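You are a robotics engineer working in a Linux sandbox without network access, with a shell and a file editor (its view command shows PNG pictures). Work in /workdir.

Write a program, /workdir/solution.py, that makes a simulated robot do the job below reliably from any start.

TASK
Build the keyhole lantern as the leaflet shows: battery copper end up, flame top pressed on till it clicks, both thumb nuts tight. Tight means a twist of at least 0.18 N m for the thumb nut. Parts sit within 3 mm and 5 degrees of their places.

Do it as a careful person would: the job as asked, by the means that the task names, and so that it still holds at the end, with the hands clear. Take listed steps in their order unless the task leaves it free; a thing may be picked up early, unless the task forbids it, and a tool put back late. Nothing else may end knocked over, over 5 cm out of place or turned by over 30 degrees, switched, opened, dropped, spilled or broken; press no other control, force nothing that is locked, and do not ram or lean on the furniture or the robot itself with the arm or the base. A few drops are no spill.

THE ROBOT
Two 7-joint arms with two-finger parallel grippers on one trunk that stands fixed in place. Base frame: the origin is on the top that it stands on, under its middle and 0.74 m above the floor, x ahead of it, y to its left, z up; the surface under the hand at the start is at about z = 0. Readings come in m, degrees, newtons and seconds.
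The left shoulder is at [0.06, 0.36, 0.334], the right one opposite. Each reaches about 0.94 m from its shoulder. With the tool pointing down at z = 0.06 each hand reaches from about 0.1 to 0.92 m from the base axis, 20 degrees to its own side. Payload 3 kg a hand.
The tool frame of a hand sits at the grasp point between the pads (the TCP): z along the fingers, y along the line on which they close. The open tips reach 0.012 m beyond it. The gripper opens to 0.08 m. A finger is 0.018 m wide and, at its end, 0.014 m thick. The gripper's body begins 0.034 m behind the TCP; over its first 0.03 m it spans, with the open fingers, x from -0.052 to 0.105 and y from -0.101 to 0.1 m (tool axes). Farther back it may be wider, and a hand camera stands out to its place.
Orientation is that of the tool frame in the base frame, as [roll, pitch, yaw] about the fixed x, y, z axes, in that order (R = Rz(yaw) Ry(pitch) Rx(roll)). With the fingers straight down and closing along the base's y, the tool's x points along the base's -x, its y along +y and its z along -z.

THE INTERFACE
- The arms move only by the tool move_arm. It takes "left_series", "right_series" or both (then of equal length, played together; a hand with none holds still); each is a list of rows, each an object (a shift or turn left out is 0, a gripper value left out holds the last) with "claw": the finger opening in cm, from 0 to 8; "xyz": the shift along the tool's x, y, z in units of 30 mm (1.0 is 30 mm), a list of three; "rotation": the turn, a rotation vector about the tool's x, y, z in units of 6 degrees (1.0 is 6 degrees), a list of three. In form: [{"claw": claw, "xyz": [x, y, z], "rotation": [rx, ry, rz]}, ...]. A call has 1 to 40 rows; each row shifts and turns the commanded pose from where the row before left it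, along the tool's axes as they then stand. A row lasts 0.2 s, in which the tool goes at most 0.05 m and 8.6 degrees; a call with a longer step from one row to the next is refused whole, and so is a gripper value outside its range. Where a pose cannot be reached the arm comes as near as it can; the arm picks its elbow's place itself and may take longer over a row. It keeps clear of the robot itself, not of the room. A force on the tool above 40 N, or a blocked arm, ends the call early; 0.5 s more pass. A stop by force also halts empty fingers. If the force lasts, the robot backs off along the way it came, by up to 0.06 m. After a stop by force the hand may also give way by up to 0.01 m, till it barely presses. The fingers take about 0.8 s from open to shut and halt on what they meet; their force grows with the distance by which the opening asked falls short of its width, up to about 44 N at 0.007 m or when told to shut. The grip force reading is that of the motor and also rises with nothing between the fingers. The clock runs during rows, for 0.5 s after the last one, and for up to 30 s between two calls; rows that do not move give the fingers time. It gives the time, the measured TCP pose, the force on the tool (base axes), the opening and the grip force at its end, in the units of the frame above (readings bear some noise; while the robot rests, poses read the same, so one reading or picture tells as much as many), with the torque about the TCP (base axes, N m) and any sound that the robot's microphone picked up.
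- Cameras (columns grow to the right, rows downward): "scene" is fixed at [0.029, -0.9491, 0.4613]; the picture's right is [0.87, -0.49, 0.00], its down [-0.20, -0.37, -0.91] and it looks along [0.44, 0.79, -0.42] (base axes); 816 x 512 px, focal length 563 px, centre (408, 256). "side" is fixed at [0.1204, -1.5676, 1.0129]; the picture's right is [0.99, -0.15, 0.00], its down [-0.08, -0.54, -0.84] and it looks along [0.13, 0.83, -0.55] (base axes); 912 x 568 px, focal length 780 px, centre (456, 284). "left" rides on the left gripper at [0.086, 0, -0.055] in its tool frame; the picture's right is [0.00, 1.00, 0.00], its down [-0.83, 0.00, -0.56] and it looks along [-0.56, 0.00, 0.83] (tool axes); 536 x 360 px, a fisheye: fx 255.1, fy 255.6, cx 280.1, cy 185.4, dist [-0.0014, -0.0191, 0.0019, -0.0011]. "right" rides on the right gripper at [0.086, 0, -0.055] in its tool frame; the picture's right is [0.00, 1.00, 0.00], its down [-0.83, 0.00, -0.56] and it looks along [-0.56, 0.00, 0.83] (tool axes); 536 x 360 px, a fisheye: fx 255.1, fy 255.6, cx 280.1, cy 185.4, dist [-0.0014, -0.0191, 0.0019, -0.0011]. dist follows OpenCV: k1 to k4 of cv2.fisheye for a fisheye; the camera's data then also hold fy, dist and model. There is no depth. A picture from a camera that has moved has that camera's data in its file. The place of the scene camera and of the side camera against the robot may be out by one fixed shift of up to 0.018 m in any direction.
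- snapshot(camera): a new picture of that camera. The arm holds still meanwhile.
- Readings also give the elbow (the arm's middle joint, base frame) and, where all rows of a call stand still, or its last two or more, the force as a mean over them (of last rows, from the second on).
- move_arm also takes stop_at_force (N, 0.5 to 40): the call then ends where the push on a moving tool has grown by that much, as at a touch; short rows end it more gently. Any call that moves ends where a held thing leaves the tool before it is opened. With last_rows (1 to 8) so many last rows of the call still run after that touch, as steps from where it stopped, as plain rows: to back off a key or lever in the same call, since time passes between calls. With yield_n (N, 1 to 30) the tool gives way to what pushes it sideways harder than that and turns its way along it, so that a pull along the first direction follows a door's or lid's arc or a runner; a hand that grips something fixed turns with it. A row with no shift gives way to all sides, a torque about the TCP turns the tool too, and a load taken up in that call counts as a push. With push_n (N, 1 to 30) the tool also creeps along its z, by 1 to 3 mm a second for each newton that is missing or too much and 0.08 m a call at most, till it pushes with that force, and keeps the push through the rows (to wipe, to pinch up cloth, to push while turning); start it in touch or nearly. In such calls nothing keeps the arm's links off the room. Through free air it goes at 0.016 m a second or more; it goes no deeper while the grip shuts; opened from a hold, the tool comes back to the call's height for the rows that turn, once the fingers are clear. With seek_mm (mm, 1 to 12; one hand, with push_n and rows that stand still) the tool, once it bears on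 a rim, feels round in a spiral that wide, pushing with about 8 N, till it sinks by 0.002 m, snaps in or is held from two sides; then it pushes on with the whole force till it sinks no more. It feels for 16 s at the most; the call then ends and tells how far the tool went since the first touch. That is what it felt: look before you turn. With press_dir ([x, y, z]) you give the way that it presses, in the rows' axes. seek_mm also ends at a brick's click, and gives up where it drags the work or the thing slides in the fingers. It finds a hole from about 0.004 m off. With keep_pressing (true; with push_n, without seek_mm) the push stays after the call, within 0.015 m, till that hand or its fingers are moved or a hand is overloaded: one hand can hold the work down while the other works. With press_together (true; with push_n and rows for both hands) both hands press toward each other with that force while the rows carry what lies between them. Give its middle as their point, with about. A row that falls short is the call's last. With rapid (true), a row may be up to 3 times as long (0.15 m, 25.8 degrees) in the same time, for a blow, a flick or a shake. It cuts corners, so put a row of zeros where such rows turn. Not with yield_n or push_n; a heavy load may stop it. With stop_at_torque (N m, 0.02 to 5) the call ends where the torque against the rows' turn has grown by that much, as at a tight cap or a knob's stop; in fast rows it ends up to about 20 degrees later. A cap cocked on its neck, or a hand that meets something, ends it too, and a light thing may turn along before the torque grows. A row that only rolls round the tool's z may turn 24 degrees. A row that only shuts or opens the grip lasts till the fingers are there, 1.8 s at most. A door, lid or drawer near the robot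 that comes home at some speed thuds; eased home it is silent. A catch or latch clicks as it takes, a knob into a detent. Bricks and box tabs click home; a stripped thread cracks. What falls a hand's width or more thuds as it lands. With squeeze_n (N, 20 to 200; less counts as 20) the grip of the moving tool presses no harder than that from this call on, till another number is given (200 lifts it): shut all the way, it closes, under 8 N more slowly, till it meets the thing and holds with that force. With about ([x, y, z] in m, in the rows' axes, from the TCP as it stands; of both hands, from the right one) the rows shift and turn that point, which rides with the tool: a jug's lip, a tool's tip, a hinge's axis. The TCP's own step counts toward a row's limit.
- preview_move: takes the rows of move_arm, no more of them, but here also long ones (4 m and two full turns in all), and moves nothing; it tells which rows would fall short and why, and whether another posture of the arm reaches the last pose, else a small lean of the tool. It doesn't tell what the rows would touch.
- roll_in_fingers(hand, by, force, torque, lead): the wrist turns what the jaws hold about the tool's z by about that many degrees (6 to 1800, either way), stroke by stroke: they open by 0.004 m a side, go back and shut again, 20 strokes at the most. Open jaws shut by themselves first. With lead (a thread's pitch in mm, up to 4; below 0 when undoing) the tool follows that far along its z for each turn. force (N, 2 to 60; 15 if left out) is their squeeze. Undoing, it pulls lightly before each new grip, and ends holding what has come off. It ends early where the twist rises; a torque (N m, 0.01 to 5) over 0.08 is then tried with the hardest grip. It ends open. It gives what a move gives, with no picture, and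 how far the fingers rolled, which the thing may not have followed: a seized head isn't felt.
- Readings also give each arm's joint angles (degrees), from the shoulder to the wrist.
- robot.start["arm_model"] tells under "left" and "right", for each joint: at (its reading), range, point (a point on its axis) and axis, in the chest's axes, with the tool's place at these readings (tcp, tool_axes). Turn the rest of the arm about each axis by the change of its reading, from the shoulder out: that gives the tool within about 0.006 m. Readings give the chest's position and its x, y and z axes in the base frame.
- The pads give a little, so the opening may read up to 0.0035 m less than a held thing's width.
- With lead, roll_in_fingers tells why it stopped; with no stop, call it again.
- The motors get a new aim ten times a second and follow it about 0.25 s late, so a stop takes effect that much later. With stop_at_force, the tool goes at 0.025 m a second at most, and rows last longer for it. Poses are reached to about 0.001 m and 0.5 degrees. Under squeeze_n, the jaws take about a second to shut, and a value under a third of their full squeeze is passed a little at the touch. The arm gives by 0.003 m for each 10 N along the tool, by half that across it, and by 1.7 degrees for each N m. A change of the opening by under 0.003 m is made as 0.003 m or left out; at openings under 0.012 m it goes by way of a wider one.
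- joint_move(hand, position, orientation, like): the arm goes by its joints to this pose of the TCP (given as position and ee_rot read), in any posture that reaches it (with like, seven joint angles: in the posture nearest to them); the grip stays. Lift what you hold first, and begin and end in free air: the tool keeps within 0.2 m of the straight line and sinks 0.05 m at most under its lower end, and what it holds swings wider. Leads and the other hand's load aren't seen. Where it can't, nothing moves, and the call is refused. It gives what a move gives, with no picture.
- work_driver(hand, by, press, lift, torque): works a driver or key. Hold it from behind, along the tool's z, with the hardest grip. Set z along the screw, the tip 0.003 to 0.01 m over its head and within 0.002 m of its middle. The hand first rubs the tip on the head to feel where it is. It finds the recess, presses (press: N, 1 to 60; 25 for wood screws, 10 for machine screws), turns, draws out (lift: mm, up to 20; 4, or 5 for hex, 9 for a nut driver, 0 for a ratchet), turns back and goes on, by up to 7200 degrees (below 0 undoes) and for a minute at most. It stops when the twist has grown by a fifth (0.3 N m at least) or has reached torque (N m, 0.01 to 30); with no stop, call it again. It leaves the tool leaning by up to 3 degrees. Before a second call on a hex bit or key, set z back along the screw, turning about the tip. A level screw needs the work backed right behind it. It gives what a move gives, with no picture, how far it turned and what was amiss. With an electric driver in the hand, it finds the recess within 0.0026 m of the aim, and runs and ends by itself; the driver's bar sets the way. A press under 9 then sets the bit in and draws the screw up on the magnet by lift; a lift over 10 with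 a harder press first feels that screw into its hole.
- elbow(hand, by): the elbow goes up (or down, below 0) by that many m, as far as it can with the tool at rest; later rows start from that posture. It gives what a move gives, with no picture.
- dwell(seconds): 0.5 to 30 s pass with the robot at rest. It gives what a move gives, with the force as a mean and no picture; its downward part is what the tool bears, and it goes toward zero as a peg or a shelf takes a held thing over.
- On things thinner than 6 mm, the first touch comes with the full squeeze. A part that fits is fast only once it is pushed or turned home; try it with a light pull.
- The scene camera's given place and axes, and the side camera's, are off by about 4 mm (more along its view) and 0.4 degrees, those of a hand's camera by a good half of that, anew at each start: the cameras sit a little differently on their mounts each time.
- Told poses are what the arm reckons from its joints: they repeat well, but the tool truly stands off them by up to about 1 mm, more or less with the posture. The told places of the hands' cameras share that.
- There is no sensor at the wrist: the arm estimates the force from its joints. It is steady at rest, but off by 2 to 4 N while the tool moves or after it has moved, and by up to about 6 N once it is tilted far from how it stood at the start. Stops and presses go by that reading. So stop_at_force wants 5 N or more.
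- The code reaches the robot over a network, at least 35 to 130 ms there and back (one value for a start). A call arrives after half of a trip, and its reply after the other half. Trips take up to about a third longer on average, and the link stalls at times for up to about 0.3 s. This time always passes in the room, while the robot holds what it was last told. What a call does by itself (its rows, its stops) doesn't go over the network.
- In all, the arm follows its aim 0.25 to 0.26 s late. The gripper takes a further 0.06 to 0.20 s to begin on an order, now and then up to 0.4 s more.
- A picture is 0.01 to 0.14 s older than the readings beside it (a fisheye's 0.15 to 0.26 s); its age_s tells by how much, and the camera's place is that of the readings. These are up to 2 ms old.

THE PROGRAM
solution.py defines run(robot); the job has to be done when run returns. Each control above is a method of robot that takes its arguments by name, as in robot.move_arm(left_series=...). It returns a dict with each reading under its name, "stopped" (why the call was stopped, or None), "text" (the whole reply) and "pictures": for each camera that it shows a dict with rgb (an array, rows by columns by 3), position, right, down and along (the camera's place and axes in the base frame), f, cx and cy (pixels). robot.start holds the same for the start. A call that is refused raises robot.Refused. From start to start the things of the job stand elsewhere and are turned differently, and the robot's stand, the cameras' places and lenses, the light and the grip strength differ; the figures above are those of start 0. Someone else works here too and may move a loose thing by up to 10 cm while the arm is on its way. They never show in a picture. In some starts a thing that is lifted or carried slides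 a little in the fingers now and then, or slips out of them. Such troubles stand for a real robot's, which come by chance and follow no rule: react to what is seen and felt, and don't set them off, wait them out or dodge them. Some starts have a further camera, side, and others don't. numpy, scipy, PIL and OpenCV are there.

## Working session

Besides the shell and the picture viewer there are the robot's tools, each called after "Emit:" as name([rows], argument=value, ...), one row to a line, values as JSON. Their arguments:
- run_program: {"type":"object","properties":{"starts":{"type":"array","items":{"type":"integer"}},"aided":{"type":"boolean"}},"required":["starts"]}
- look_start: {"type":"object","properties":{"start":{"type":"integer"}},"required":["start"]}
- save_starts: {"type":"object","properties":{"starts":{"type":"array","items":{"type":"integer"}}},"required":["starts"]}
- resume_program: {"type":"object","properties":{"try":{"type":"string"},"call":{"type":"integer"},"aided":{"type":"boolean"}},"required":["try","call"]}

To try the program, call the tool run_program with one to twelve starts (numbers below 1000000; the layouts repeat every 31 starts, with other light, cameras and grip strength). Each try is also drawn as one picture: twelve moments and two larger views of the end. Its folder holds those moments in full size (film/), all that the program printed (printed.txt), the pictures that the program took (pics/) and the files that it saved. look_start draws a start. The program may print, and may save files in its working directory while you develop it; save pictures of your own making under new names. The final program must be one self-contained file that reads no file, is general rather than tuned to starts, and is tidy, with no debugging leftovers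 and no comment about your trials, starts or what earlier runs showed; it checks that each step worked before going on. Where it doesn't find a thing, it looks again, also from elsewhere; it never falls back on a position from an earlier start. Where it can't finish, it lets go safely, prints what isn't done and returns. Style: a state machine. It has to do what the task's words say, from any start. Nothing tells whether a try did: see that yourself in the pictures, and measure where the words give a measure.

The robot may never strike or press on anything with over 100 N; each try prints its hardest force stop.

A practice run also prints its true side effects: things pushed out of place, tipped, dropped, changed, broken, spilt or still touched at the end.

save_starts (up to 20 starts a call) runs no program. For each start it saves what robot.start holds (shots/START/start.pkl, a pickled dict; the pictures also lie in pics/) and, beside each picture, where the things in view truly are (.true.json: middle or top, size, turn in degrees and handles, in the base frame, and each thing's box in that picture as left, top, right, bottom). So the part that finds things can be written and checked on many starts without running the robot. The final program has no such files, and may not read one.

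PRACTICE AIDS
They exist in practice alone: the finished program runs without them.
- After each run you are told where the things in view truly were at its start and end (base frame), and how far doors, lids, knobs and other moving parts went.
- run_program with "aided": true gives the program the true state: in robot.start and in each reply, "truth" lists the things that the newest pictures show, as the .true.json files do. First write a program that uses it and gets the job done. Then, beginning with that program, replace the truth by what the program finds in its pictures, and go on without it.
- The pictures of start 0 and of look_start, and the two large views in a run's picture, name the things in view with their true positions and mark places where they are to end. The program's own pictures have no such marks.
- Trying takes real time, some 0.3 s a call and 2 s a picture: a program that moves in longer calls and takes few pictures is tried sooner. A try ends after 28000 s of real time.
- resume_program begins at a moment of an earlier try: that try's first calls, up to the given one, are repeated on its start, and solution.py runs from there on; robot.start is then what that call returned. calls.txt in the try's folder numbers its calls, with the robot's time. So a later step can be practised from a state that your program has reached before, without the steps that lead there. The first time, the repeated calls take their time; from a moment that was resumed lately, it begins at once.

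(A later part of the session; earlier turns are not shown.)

```bash
cd /workdir && cat build.sh && wc -l src/*.py && bash build.sh && python3 -c "import solution" && wc solution.py
```

```text
# NOTES (dev)
Leaflet: 1 base(fixed by cleats, 2 rods) 2 dish 3 body 4 battery 5 flame top 6 tube 7 posts x4 8 panels x4 9 roof 10 handle 11 nuts x2
shots/N = saved starts 0..30 (truth capped to 16 things; base not listed). start 17: battery lies on its side. Wooden block with hole + red tray are spare things.
dev/mont.py out cols scale files... ; dev/truth.py things(s)
Rough dims (mm): base 190x140x18, sockets ~19 sq at +-47.5, recess D61, rods at +-78.5 top z 177; posts grooves 9x5 on local +x,+y; roof holes D8 at +-78.5, knob 44x44
Hand cam told mount: (0.0856,0,-0.0545) in tool, tilt 34.25deg; true mount off ~2mm. dev/cam0.py = Cam(path), plane(), tri()
Right arm can't point straight down within ~0.25 of its shoulder at low z (elbow limit 174).
Motion: commanded pose persists across calls (rows accumulate); stick-slip ~1mm/0.3deg. preview_move text: "every row is in reach" or "... would fall short". Pads flat.
Hand (tool frame): pad z +12..-7, x+-9, y w/2..w/2+14.5; finger root z -24..-34 y to w/2+26; body z -34..-112 x+-20..30 y+-102; box x -52..-30 z -47..-83 y+-15; camera x74..112 z-50..-85; link7 r45 z<-110, pilot along y to 90; link6 lowest 156 above TCP; link5 on +axis6 side
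Stand at origin: r50 z0-50, plate x -120..85 y+-28 z 95..120, pole slants to -x.
Code: src/*.py concatenated by build.sh into solution.py
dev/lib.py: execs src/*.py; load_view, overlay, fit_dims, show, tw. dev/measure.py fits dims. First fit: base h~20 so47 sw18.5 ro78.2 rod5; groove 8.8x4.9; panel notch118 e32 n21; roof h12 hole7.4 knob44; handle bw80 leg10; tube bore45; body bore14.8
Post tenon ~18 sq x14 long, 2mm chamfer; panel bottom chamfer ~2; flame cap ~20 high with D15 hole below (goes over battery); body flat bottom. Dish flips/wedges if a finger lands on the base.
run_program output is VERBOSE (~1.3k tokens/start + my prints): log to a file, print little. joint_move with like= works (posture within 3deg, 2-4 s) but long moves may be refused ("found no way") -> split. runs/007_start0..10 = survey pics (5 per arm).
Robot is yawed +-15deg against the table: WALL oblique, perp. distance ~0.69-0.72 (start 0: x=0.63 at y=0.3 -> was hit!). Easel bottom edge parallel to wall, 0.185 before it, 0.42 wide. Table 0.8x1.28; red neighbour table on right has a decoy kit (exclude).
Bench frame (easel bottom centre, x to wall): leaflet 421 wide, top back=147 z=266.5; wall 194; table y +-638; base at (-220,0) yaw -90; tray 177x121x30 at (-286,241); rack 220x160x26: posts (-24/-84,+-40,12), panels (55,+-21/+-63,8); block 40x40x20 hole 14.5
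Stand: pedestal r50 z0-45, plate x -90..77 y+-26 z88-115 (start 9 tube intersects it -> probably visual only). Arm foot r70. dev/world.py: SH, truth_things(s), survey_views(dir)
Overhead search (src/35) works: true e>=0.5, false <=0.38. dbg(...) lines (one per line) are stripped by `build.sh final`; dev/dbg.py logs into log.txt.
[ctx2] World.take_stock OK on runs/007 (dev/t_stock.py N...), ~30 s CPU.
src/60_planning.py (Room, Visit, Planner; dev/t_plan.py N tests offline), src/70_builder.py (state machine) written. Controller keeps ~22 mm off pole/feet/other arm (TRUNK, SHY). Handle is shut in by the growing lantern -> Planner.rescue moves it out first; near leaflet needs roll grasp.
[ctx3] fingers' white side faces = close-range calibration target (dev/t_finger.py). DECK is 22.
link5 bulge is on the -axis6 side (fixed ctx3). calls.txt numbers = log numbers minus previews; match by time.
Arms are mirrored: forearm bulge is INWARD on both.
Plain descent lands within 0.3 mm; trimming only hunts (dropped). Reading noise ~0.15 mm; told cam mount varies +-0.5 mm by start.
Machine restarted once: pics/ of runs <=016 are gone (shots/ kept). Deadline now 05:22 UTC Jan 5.
SLIP seen (run 017 start 6): post slid 4.7 mm down during carry. dev/edit.py: sub(), between(). dev/looks.py: load_looks(run), crop, refit.
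#!/bin/bash
# usage: build.sh final | build.sh [extra dev file ...]
cd /workdir
if [ "$1" = final ]; then cat src/*.py | grep -v '^\s*dbg(' > solution.py; else cat src/*.py dev/dbg.py "$@" > solution.py; fi
python3 -m py_compile solution.py && rm -rf __pycache__
   284 src/10_geometry.py
   164 src/20_shapes.py
   159 src/25_kit.py
   280 src/30_vision.py
    86 src/35_search.py
   258 src/38_world.py
   223 src/40_arms.py
   403 src/60_planning.py
   513 src/70_builder.py
  2370 total
  2464  14868 125957 solution.py
```

```bash
cd /workdir && cp -r src /tmp/src_041 && cat src/70_builder.py
```

```text
# ---------------------------------------------------------------- the job

LOOKOUTS = ((0.27, 0.50, 20, -30), (0.20, 0.52, 70, -25), (0.40, 0.28, -50, -30), (0.20, 0.14, -20, -30), (0.42, 0.04, -110, -30))
SIDESTEPS = ((0, 0, 0), (0.05, -0.06, 35), (-0.03, 0.06, -35))      # how the lookouts move when a part is not found
FEELERS = ((0, 0), (1.3, 0), (0, 1.3), (-1.3, 0), (0, -1.3))       # millimetres to the side at which a fit is tried again
PATIENCE = 36       # how many plans and setbacks a step may have
PITCH = 1.0         # millimetres that a nut goes down in one turn
TIGHT = 0.2         # N m; a little over what the leaflet asks for
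NUT_SQUEEZE = 32    # N; the pads slip on the nut before its thread can come to harm
BRINK = 3 * MM      # how far above its fit a part gets its last look


class State(Enum):
    WITHDRAW = auto()
    SURVEY = auto()
    INSPECT = auto()
    CHOOSE = auto()
    APPROACH = auto()
    GRASP = auto()
    CARRY = auto()
    ALIGN = auto()
    INSERT = auto()
    RETRY = auto()
    PRESS = auto()
    ENGAGE = auto()
    TUG = auto()
    REVISIT = auto()
    SCREW = auto()
    TIGHTEN = auto()
    RELEASE = auto()
    SETTLE = auto()
    TAMP = auto()
    CHECK = auto()
    RECOVER = auto()
    FINISH = auto()
    END = auto()


class Builder:
    """The state machine: each state is the method of its name, and returns the next state."""

    def __init__(self, robot):
        self.link = Link(robot)
        self.arms = [Arm(self.link, side) for side in ('left', 'right')]
        self.world = World()
        self.planner = Planner(self.world, self.arms)
        self.steps = leaflet_steps()
        self.plan = None
        self.visit = None       # the way down that the working hand is on
        self.views = []
        self.offset = np.eye(4)     # how the hand stands against the lantern, compared with its readings
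        self.fastened = set()       # the steps whose parts have clicked or are tight
        self.attempts = Counter()
        self.vain_surveys = 0       # since a part was last taken up

    @property
    def step(self):
        """The first step whose part is not in its place; after these, a nut that is yet to be tightened."""
        slack = min(filter(self.is_slack, reversed(self.steps)), key=self.attempts.__getitem__, default=None)
        return next((step for step in self.steps if step not in self.world.built), slack)

    def run(self, state=State.WITHDRAW):
        while state is not State.END:
            dbg(state.name, self.plan.part.kind.name if self.plan else '')
            try:
                state = getattr(self, state.name.lower())()
            except Trouble as trouble:
                dbg('TROUBLE', trouble)
                print(f'{state.name.lower()}: {trouble}')
                self.attempts[self.step] += 1
                state = State.RECOVER if self.attempts[self.step] < PATIENCE + 4 else State.END
        undone = [step.name for step in self.steps if step not in self.world.built or self.is_slack(step)]
        print('Not done: ' + ', '.join(undone) if undone else 'The lantern is built.')

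    def is_slack(self, step):
        return step.kind in (FLAME, NUT) and step not in self.fastened

    # ------------------------------------------------------------ moving about

    def room(self, arm):
        other = next(other for other in self.arms if other is not arm)
        return Room(self.world, arm, other, other.joints)

    def travel(self, arm, target, posture, load=NO_LOAD):
        legs = self.room(arm).route(arm.joints, posture, np.vstack([hand_shape(round(arm.opening, 2)).hull, load]))
        for leg in legs[:-1]:
            arm.swing(arm.chain.tools(leg)[0], leg)
        arm.swing(target, posture)

    def arrive(self, arm, visit, load=NO_LOAD):
        """Goes to the visit's gate, and tells whether the arm can go on from there."""
        self.park(other for other in self.arms if other is not arm)
        try:
            self.travel(arm, visit.gate, visit.posture, load)
            if arm.can_play(visit.stages[1:]):
                self.visit = visit
                return True
        except Refusal as refusal:
            dbg('   refused', refusal)
        dbg('   barred')
        arm.barred.append(visit.tool)
        return False

    def leave(self):
        """Takes the working hand back up through the gate that it came by."""
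        if self.visit:
            arm, knee, gate = self.plan.arm, self.visit.knee, self.visit.gate
            arm.move(raised(arm.aim, max(knee[2, 3] - arm.aim[2, 3], 0)), raised(gate, max(CRUISE + 0.02 - gate[2, 3], 0)))
            self.visit = None

    def park(self, arms):
        for arm in arms:
            if distance(arm.tool, arm.berth) > 0.01:
                self.travel(arm, arm.berth, arm.berth_posture)

    # ------------------------------------------------------------ looking

    def withdraw(self):
        """Draws both hands up and away from the wall, which they may start close to."""
        for arm in self.arms:
            inward = (arm.chain.shoulder - arm.aim[:3, 3])[:2]
            back = unit(inward) * np.clip(np.linalg.norm(inward) - 0.36, 0.0, 0.3)
            arm.move(shift(*back / 3, 0.38 - arm.aim[2, 3]) @ arm.aim, shift(*back, 0.42 - arm.aim[2, 3]) @ arm.aim)
        return State.SURVEY

    def survey(self):
        views, lookouts = [], np.add(LOOKOUTS, [*SIDESTEPS[self.vain_surveys % len(SIDESTEPS)], 0])
        for arm in self.arms:
            self.park(other for other in self.arms if other is not arm)
            tools = np.array([shift(x, y * arm.outward, 0.41) @ hand_down(yaw * arm.outward, pitch) @ inverse(LENS)
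                              for x, y, yaw, pitch in lookouts])
            postures, reached = arm.chain.postures(tools)
            usable = reached & (self.room(arm).wide_gaps(postures, tools, hand_shape(OPEN).hull) > 0.03)
            dbg('lookouts', usable)
            own = []
            arm.grip(OPEN)
            for tool, posture in zip(tools[usable], postures[usable]):
                self.travel(arm, tool, posture)
                own.append(arm.look())
            if not self.world.base:
                arm.camera.align(own)
                arm.camera.balance(own)
            views += own
        self.world.take_stock(views, self.step)
        self.vain_surveys += 1
        dbg('stock', [(thing.kind.name, show(thing.pose)) for thing in self.world.things[1:]])
        dbg('mounts', [tw(arm.camera.mount) for arm in self.arms])
        return State.CHOOSE

    def inspect(self):
        """Takes a close look at a place where the survey had only an inkling of the step's part."""
        world, step = self.world, self.step
        part = world.hunches[step.kind].pop(0)
        wanted = part in world.loose or world.missing(part.kind) and world.is_free(part)
        plan = self.plan = self.planner.inspection(part, step) if wanted else None
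        if plan and self.arrive(plan.arm, plan.place):
            plan.arm.move(plan.place.knee, plan.place.tool, opening=OPEN)
            score = world.examine(part, [plan.arm.look()])
            dbg('   inspected', round(score, 2), show(part.pose), truth_of(part))
            if score < World.SURE:
                world.loose.remove(part)
            self.leave()
        return State.CHOOSE

    # ------------------------------------------------------------ taking a part up

    def choose(self):
        step, world = self.step, self.world
        if step is None or self.attempts[step] >= PATIENCE:
            return State.FINISH
        for part in world.loose:
            if world.sits(part, step) and not self.is_slack(step):
                world.loose.remove(part)
                world.built[step] = part
                return State.CHOOSE
        if world.hunches.get(step.kind):
            return State.INSPECT
        self.attempts[step] += step not in world.built
        self.plan = self.planner.next_plan(step) if world.base else None
        if self.plan is None:
            for arm in self.arms:
                arm.barred.clear()
            raise Trouble(f'no way found to bring the {step.name}')
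        dbg('plan', self.plan.goal.name, self.plan.arm.side, show((self.plan.pick or self.plan.place).tool), round(self.plan.cost, 1))
        return State.REVISIT if step in world.built else State.APPROACH

    def approach(self):
        plan, arm, part = self.plan, self.plan.arm, self.plan.part
        expected = part.pose = plan.pick.tool @ inverse(plan.reach)
        arm.grip(plan.opening(6))
        if not self.arrive(arm, plan.pick):
            return State.CHOOSE
        arm.move(plan.pick.knee, raised(plan.pick.tool, 0.05))
        self.views = [arm.look()]
        self.locate(self.world.examine)
        if angle_between(expected, part.pose) < 12:
            return State.GRASP
        self.leave()
        return State.CHOOSE

    def locate(self, fitting):
        part, before = self.plan.part, self.plan.part.pose
        score = fitting(part, self.views)
        dbg('   located', tw(inverse(before) @ part.pose), round(score, 2), truth_of(part))
        if score < 0.25:
            raise Trouble(f'the {part.kind.name} is not where it was')

    def grasp(self):
        plan, arm, part = self.plan, self.plan.arm, self.plan.part
        arm.move(raised(part.pose @ plan.reach, 0.045))
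        for height in (8 * MM, 0.0):
            if arm.feel(raised(part.pose @ plan.reach, height)) and distance(arm.tool, part.pose @ plan.reach) > 2 * MM:
                arm.barred.append(plan.pick.tool)
                raise Trouble(f'the hand met something on its way to the {part.kind.name}')
            if height:
                self.views.append(arm.look())
                self.locate(self.world.refit)
        arm.grip(0)
        dbg('   width', arm.opening, arm.reading('finger_force'), arm.reading('ft_force'))
        if not self.holding():
            raise Trouble(f'the fingers did not close on the {part.kind.name}')
        miss = twist_between(np.eye(4), inverse(arm.tool) @ part.pose @ plan.reach)
        plan.grip = nudged(np.eye(4), miss * [1, 0, 1, 0, 1, 0]) @ plan.grip
        if self.world.is_racked(part.pose) and lean(part.pose) > 2:
            # Drawn out aslant, it would jam in its slot and lift the rack.
            part.pose = shift(*part.pose[:3, 3]) @ turn('z', heading(part.pose[:3, 0]))
            arm.feel(part.pose @ inverse(plan.grip), 15)
        plan.origin, self.vain_surveys = part.pose, 0
        self.world.loose.remove(part)
        dbg('   gripped', np.round(miss * [1000, 1000, 1000, 57, 57, 57], 2), probe(self))
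        self.leave()
        return State.CARRY

    # ------------------------------------------------------------ bringing it to its seat

    def carry(self):
        plan, arm = self.plan, self.plan.arm
        plan.place = placing(self.room(arm), plan)
        dbg('   place', show(plan.place.tool), round(plan.place.cost, 1))
        if plan.place.cost > LIMIT:
            raise Trouble(f'no way to put the {plan.part.kind.name} down')
        if not self.arrive(arm, plan.place, transform(plan.grip, plan.part.kind.shape.hull)):
            return State.CARRY
        self.offset = np.eye(4)
        self.world.tried.add(plan.goal)
        return State.ALIGN

    def tool_at(self, height, yaw=0.0):
        """The tool pose that holds the part this high above its seat, and turned by the yaw."""
        plan = self.plan
        seat = self.world.seat(plan.goal) if plan.goal in self.steps else plan.seat
        twin = min(plan.goal.poses(seat), key=lambda twin: angle_between(twin, plan.place.tool @ plan.grip))
        return inverse(self.offset) @ raised(twin, height) @ turn('z', yaw) @ inverse(plan.grip)

    def holding(self):
        """Whether the fingers are shut on something as wide as the part."""
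        arm, (least, most) = self.plan.arm, self.plan.widths
        return arm.reading('finger_force') > 8 and least - 3.5 < arm.opening / MM < most + 1.5

    def sight(self):
        """Measures how the part lies in the fingers and where the hand stands against the lantern."""
        plan, arm, part, world = self.plan, self.plan.arm, self.plan.part, self.world
        view = arm.look()
        if not self.holding():
            raise Trouble(f'the {part.kind.name} has slipped out of the fingers')
        plan.grip = seen_grip(part.shape, plan.grip, view, world.things)
        part.pose = view.tool @ plan.grip
        dbg('   sighted', truth_of(part))
        if plan.goal.depth:
            self.register(view, [*world.things, part], [world.built[guide] for guide in plan.goal.guides])

    def register(self, view, scene, loose):
        unknowns = [Unknown(view, 'drift', spread(1.0, 0.1)), *(resting(thing, spread((0.4, 0.4, 0.2), (0.2, 0.2, 0.5))) for thing in loose)]
        told = view.pose
        fit(self.world.lantern if self.plan.goal in self.steps else self.world.loose, [view], scene, unknowns, (4, 3, 2))
        self.offset = view.pose @ inverse(told)
        dbg('   drift', np.round((self.offset @ view.tool - view.tool)[:3, 3] * 1000, 2), tw(view.drift)[3:], [np.round(u.twist * [1000, 1000, 1000, 57, 57, 57], 1) for u in unknowns[1:]])

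    def align(self):
        plan, arm, goal = self.plan, self.plan.arm, self.plan.goal
        depth = goal.depth * MM
        arm.move(plan.place.knee, self.tool_at(depth + goal.hover * MM) @ shift(-goal.aside * MM))
        self.sight()
        arm.move(self.tool_at(depth + goal.hover * MM))
        if not depth:
            return State.INSERT
        met = arm.feel(self.tool_at(depth + 3 * BRINK))
        if not met and not goal.aside:
            self.sight()
        if met or arm.feel(self.tool_at(depth + BRINK)):
            raise Trouble(f'the {plan.part.kind.name} met something above its seat')
        return State.ENGAGE if goal.twist else State.INSERT

    def height_left(self):
        return self.plan.arm.tool[2, 3] - self.tool_at(0.0)[2, 3]

    def insert(self):
        arm, goal = self.plan.arm, self.plan.goal
        self.link.sounds = ''
        short = goal.short(self.tool_at(0.0))
        arm.feel(self.tool_at(short or -2 * MM), 8, 2 * MM if goal.depth < 30 else 4 * MM)
        dbg('   inserted', self.plan.misses, round(self.height_left() * 1000, 1), round(short * 1000, 1), tw(inverse(self.tool_at(0.0)) @ arm.tool), probe(self))
        if self.height_left() > short + goal.slack * MM:
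            return State.RETRY
        return State.PRESS if goal.kind is FLAME and goal in self.steps else State.RELEASE

    def retry(self):
        """Lifts a part that has missed its fit, sights it anew and tries a little to one side."""
        plan, arm, depth = self.plan, self.plan.arm, self.plan.goal.depth * MM
        if plan.misses == len(FEELERS):
            raise Trouble(f'the {plan.goal.name} does not go in')
        arm.move(raised(arm.aim, depth + 4 * BRINK - self.height_left()), self.tool_at(depth + 4 * BRINK))
        self.sight()
        self.offset = self.offset @ shift(*np.multiply(FEELERS[plan.misses], MM))
        plan.misses += 1
        arm.feel(self.tool_at(depth + BRINK))
        return State.ENGAGE if plan.goal.twist else State.INSERT

    def press(self):
        arm = self.plan.arm
        for push in (24, 30, 30):
            arm.play([arm.aim] * 10, push_n=push, press_dir=(arm.aim[:3, :3].T @ -UP).tolist())
            dbg('   pressed', push, round(self.height_left() * 1000, 1), arm.reading('ft_force'), self.link.sounds)
            arm.aim = arm.tool
            if 'snap' in self.link.sounds or 'click' in self.link.sounds:
                self.fastened.add(self.plan.goal)
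                return State.RELEASE
        raise Trouble('the flame top does not click')

    def engage(self):
        """Sets the nut on the tip of its rod and starts it."""
        plan, arm, goal = self.plan, self.plan.arm, self.plan.goal
        height = (goal.depth - 1.2) * MM
        arm.feel(self.tool_at(height), 12, 0.7 * MM)
        dbg('   set on', round(self.height_left() * 1000, 2), arm.reading('ft_force'), probe(self))
        if self.height_left() > (goal.depth + goal.slack) * MM:
            return State.RETRY
        plan.threaded = True
        arm.move(*(self.tool_at(height, yaw) for yaw in np.linspace(0, -goal.twist, 9)[1:]))
        return State.TUG

    def tug(self):
        """Tries the nut with a light pull before letting go: if it has caught the thread, it does not rise on its rod."""
        plan, arm, goal = self.plan, self.plan.arm, self.plan.goal
        rest = raised(arm.aim, MM)
        arm.move(self.tool_at((goal.depth + 3.5) * MM, -goal.twist))
        self.sight()
        dbg('   tugged', round(self.height_left() * 1000, 2), round((arm.tool - arm.aim)[2, 3] * 1000, 2), arm.reading('ft_force'))
        if self.height_left() > (goal.depth + 2.2) * MM:
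            plan.threaded = False
            return State.RETRY
        arm.move(rest)
        arm.grip(plan.opening(2.5))
        self.register(arm.look(), [*self.world.things, plan.part], [])
        plan.grip, plan.misses, plan.thread = NUT.plain_grip, 0, goal.depth
        return State.SCREW

    def revisit(self):
        """Brings the empty hand down round a nut that is on its rod."""
        plan, arm = self.plan, self.plan.arm
        if not self.arrive(arm, plan.place):
            return State.CHOOSE
        self.offset = np.eye(4)
        arm.move(plan.place.knee, self.tool_at(0.035), opening=plan.opening(4))
        self.register(arm.look(), self.world.things, [])
        if arm.feel(self.tool_at(plan.goal.short(self.tool_at(0.0)))):
            raise Trouble(f'the hand met something on its way to the {plan.goal.name}')
        plan.thread = PITCH
        return State.SCREW

    def surround(self, roll):
        """Puts the open fingers round the nut on its rod, rolled by so many degrees."""
        plan, arm = self.plan, self.plan.arm
        target = self.tool_at(max((plan.thread - 1) * MM, plan.goal.short(self.tool_at(0.0))), -roll)
        if distance(arm.tool, target) > 0.8 * MM or angle_between(arm.tool, target) > 2:
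            arm.aim = arm.tool
            arm.move(target, opening=plan.opening(2.5))

    def screw(self):
        """Runs the nut down its rod, in strokes short enough to keep off the handle.

        Till the other nut is on, it stays a turn short of the handle, or it would lever the roof up.
        After that it gets a turn to spare, in which the pads slip.
        """
        plan, arm, goal, built = self.plan, self.plan.arm, self.plan.goal, self.world.built
        alone = any(step not in built for step in self.steps if step is not goal)
        stroke = 2 * goal.twist
        while plan.thread > PITCH * (1.1 if alone else -0.9):
            self.surround(-goal.twist)
            arm.roll(stroke, 0, squeeze_n=NUT_SQUEEZE)
            dbg('   stroke', round(plan.thread, 2), arm.reading('ft_torque'), arm.reading('ft_force'), arm.reading('finger_force'), tw(inverse(arm.aim) @ arm.tool)[5])
            if not self.holding():
                built.pop(goal, None)
                raise Trouble(f'the {goal.name} has left its rod')
            built[goal], plan.part.pose = plan.part, self.world.seat(goal)
            arm.roll(-stroke, plan.opening(2.5), squeeze_n=200)
            dbg('   back', arm.reading('ft_torque'), tw(inverse(arm.aim) @ arm.tool)[5])
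            plan.thread -= PITCH * stroke / 360
        return State.RELEASE if alone else State.TIGHTEN

    def tighten(self):
        """Tries the nut with the twist that it has to bear. If it gives, it gets another turn."""
        plan, arm = self.plan, self.plan.arm
        self.surround(-25)
        if arm.wrench(50, NUT_SQUEEZE, TIGHT, PITCH):
            dbg('   tight', plan.misses, probe(self))
            self.fastened.add(plan.goal)
            return State.RELEASE
        if plan.misses == 3:
            arm.barred.append(plan.place.tool)
            raise Trouble(f'the {plan.goal.name} does not get tight')
        plan.thread, plan.misses = 0.0, plan.misses + 1
        return State.SCREW

    def release(self):
        plan, arm = self.plan, self.plan.arm
        plan.seat = self.offset @ self.tool_at(0.0) @ plan.grip
        arm.grip(plan.opening(4), squeeze_n=200)
        if plan.goal in self.steps:
            arm.move(raised(arm.aim, 0.045))
            return State.CHECK
        arm.move(*glide(arm.aim, arm.aim @ shift(z=-0.03), 6 * MM), raised(arm.aim @ shift(z=-0.03), 0.02))
        return State.SETTLE

    def settle(self):
        """Sees how a part that was left on the bench has come to rest."""
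        plan, part = self.plan, self.plan.part
        part.pose, self.views = plan.seat, [plan.arm.look()]
        self.locate(self.world.examine)
        self.leave()
        return State.SURVEY if plan.returning else State.CHOOSE

    def seen_pose(self):
        """Where the part that was let go is seen, at its seat or near it; None if it is not there."""
        plan, kind, view, world = self.plan, self.plan.part.kind, self.plan.arm.look(), copy(self.world)
        world.built = {step: part for step, part in world.built.items() if part is not plan.part}
        plan.part.pose = plan.seat
        self.register(view, [*world.things, plan.part], [])
        part, score = world.best_of(kind, [plan.seat], [view], spread(1, (0.4, 0.4, 1)))
        if score < World.PLAIN:
            poses = [raised(where, up * MM) for up in range(0, 33, 4) for where in [plan.seat, *leanings(plan.seat)[::5]]]
            other, better = world.best_of(kind, poses, [view], LEANING)
            dbg('   else', round(score, 2), round(better, 2), other and tw(inverse(plan.seat) @ other.pose))
            if better > max(score + 0.15, World.SURE):
                part, score = other, better
        if part and abs((part.pose - plan.seat)[2, 3]) < 1.5 * MM:
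            part = world.best_of(kind, [plan.seat], [view], spread((1, 1, 0.03), (0.2, 0.2, 1)))[0] or part
        dbg('   checked', part and tw(inverse(plan.seat) @ part.pose), round(score, 2), part and truth_of(part))
        return part.pose if score > 0.25 else None

    def check(self):
        """Sees that the part sits in its seat. If it stands too high, it gets tamped or screwed down once more."""
        plan, goal, world, where = self.plan, self.plan.goal, self.world, self.seen_pose()
        if where is None:
            raise Trouble(f'the {plan.part.kind.name} is not seen where it was put')
        plan.part.pose = where
        aside, above = np.linalg.norm((where - plan.seat)[:2, 3]), (where - plan.seat)[2, 3]
        if max(aside, above) < SNUG:
            world.built[goal] = plan.part
        elif aside < SNUG and not plan.mended and (goal.twist or plan.part.shape.crown):
            plan.mended, plan.thread = True, min(above / MM, goal.depth)
            return State.SCREW if goal.twist else State.TAMP
        elif goal in world.built:
            self.fastened.discard(goal)
            raise Trouble(f'the {goal.name} has not gone down its rod')
        else:
            world.loose.append(plan.part)
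            raise Trouble(f'the {goal.name} does not sit in its place')
        self.leave()
        return State.CHOOSE

    def tamp(self):
        """Pushes the part home with shut fingers, a little to the inside so as to keep off the rods."""
        plan, arm, part = self.plan, self.plan.arm, self.plan.part
        top = transform(inverse(self.offset) @ plan.seat, UP * part.shape.crown)
        inward = 0.1 * (self.world.base.pose[:3, 3] - top)[:2]
        tool = shift(*inward) @ shift(*top) @ hand_down(heading(-arm.aim[:3, 0])) @ shift(z=-12 * MM)
        lookout = arm.aim
        arm.move(raised(tool, 0.04))
        arm.grip(0)
        arm.feel(raised(tool, -6 * MM), 18, 2 * MM)
        dbg('   tamped', arm.opening, round((arm.tool - tool)[2, 3] * 1000, 1))
        arm.move(raised(tool, 0.04), lookout)
        arm.grip(plan.opening(4))
        return State.CHECK

    def recover(self):
        """Gets the hand clear. A part that it still holds goes back to where it came from."""
        plan = self.plan
        if plan and plan.origin is not None and not plan.threaded and self.holding():
            if not plan.returning:
                kind, plan.seat, plan.misses, plan.returning = plan.part.kind, plan.origin, 0, True
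                racked = self.world.is_racked(plan.origin)
                plan.goal = Step(kind.name, kind, None, RACK_DEPTH * racked, slack=6 if racked else 15)
                self.leave()
                return State.CARRY
            plan.arm.feel(raised(plan.arm.aim, -tip_height(plan.arm.aim)))
        if plan:
            plan.arm.grip(max(plan.arm.opening, plan.opening(4)), squeeze_n=200)
            self.leave()
        self.plan = None
        hopeful = self.attempts[self.step] < PATIENCE and self.vain_surveys < 2 * len(SIDESTEPS)
        return State.SURVEY if hopeful else State.FINISH

    def finish(self):
        self.park(self.arms)
        return State.END


def run(robot):
    Builder(robot).run()
```

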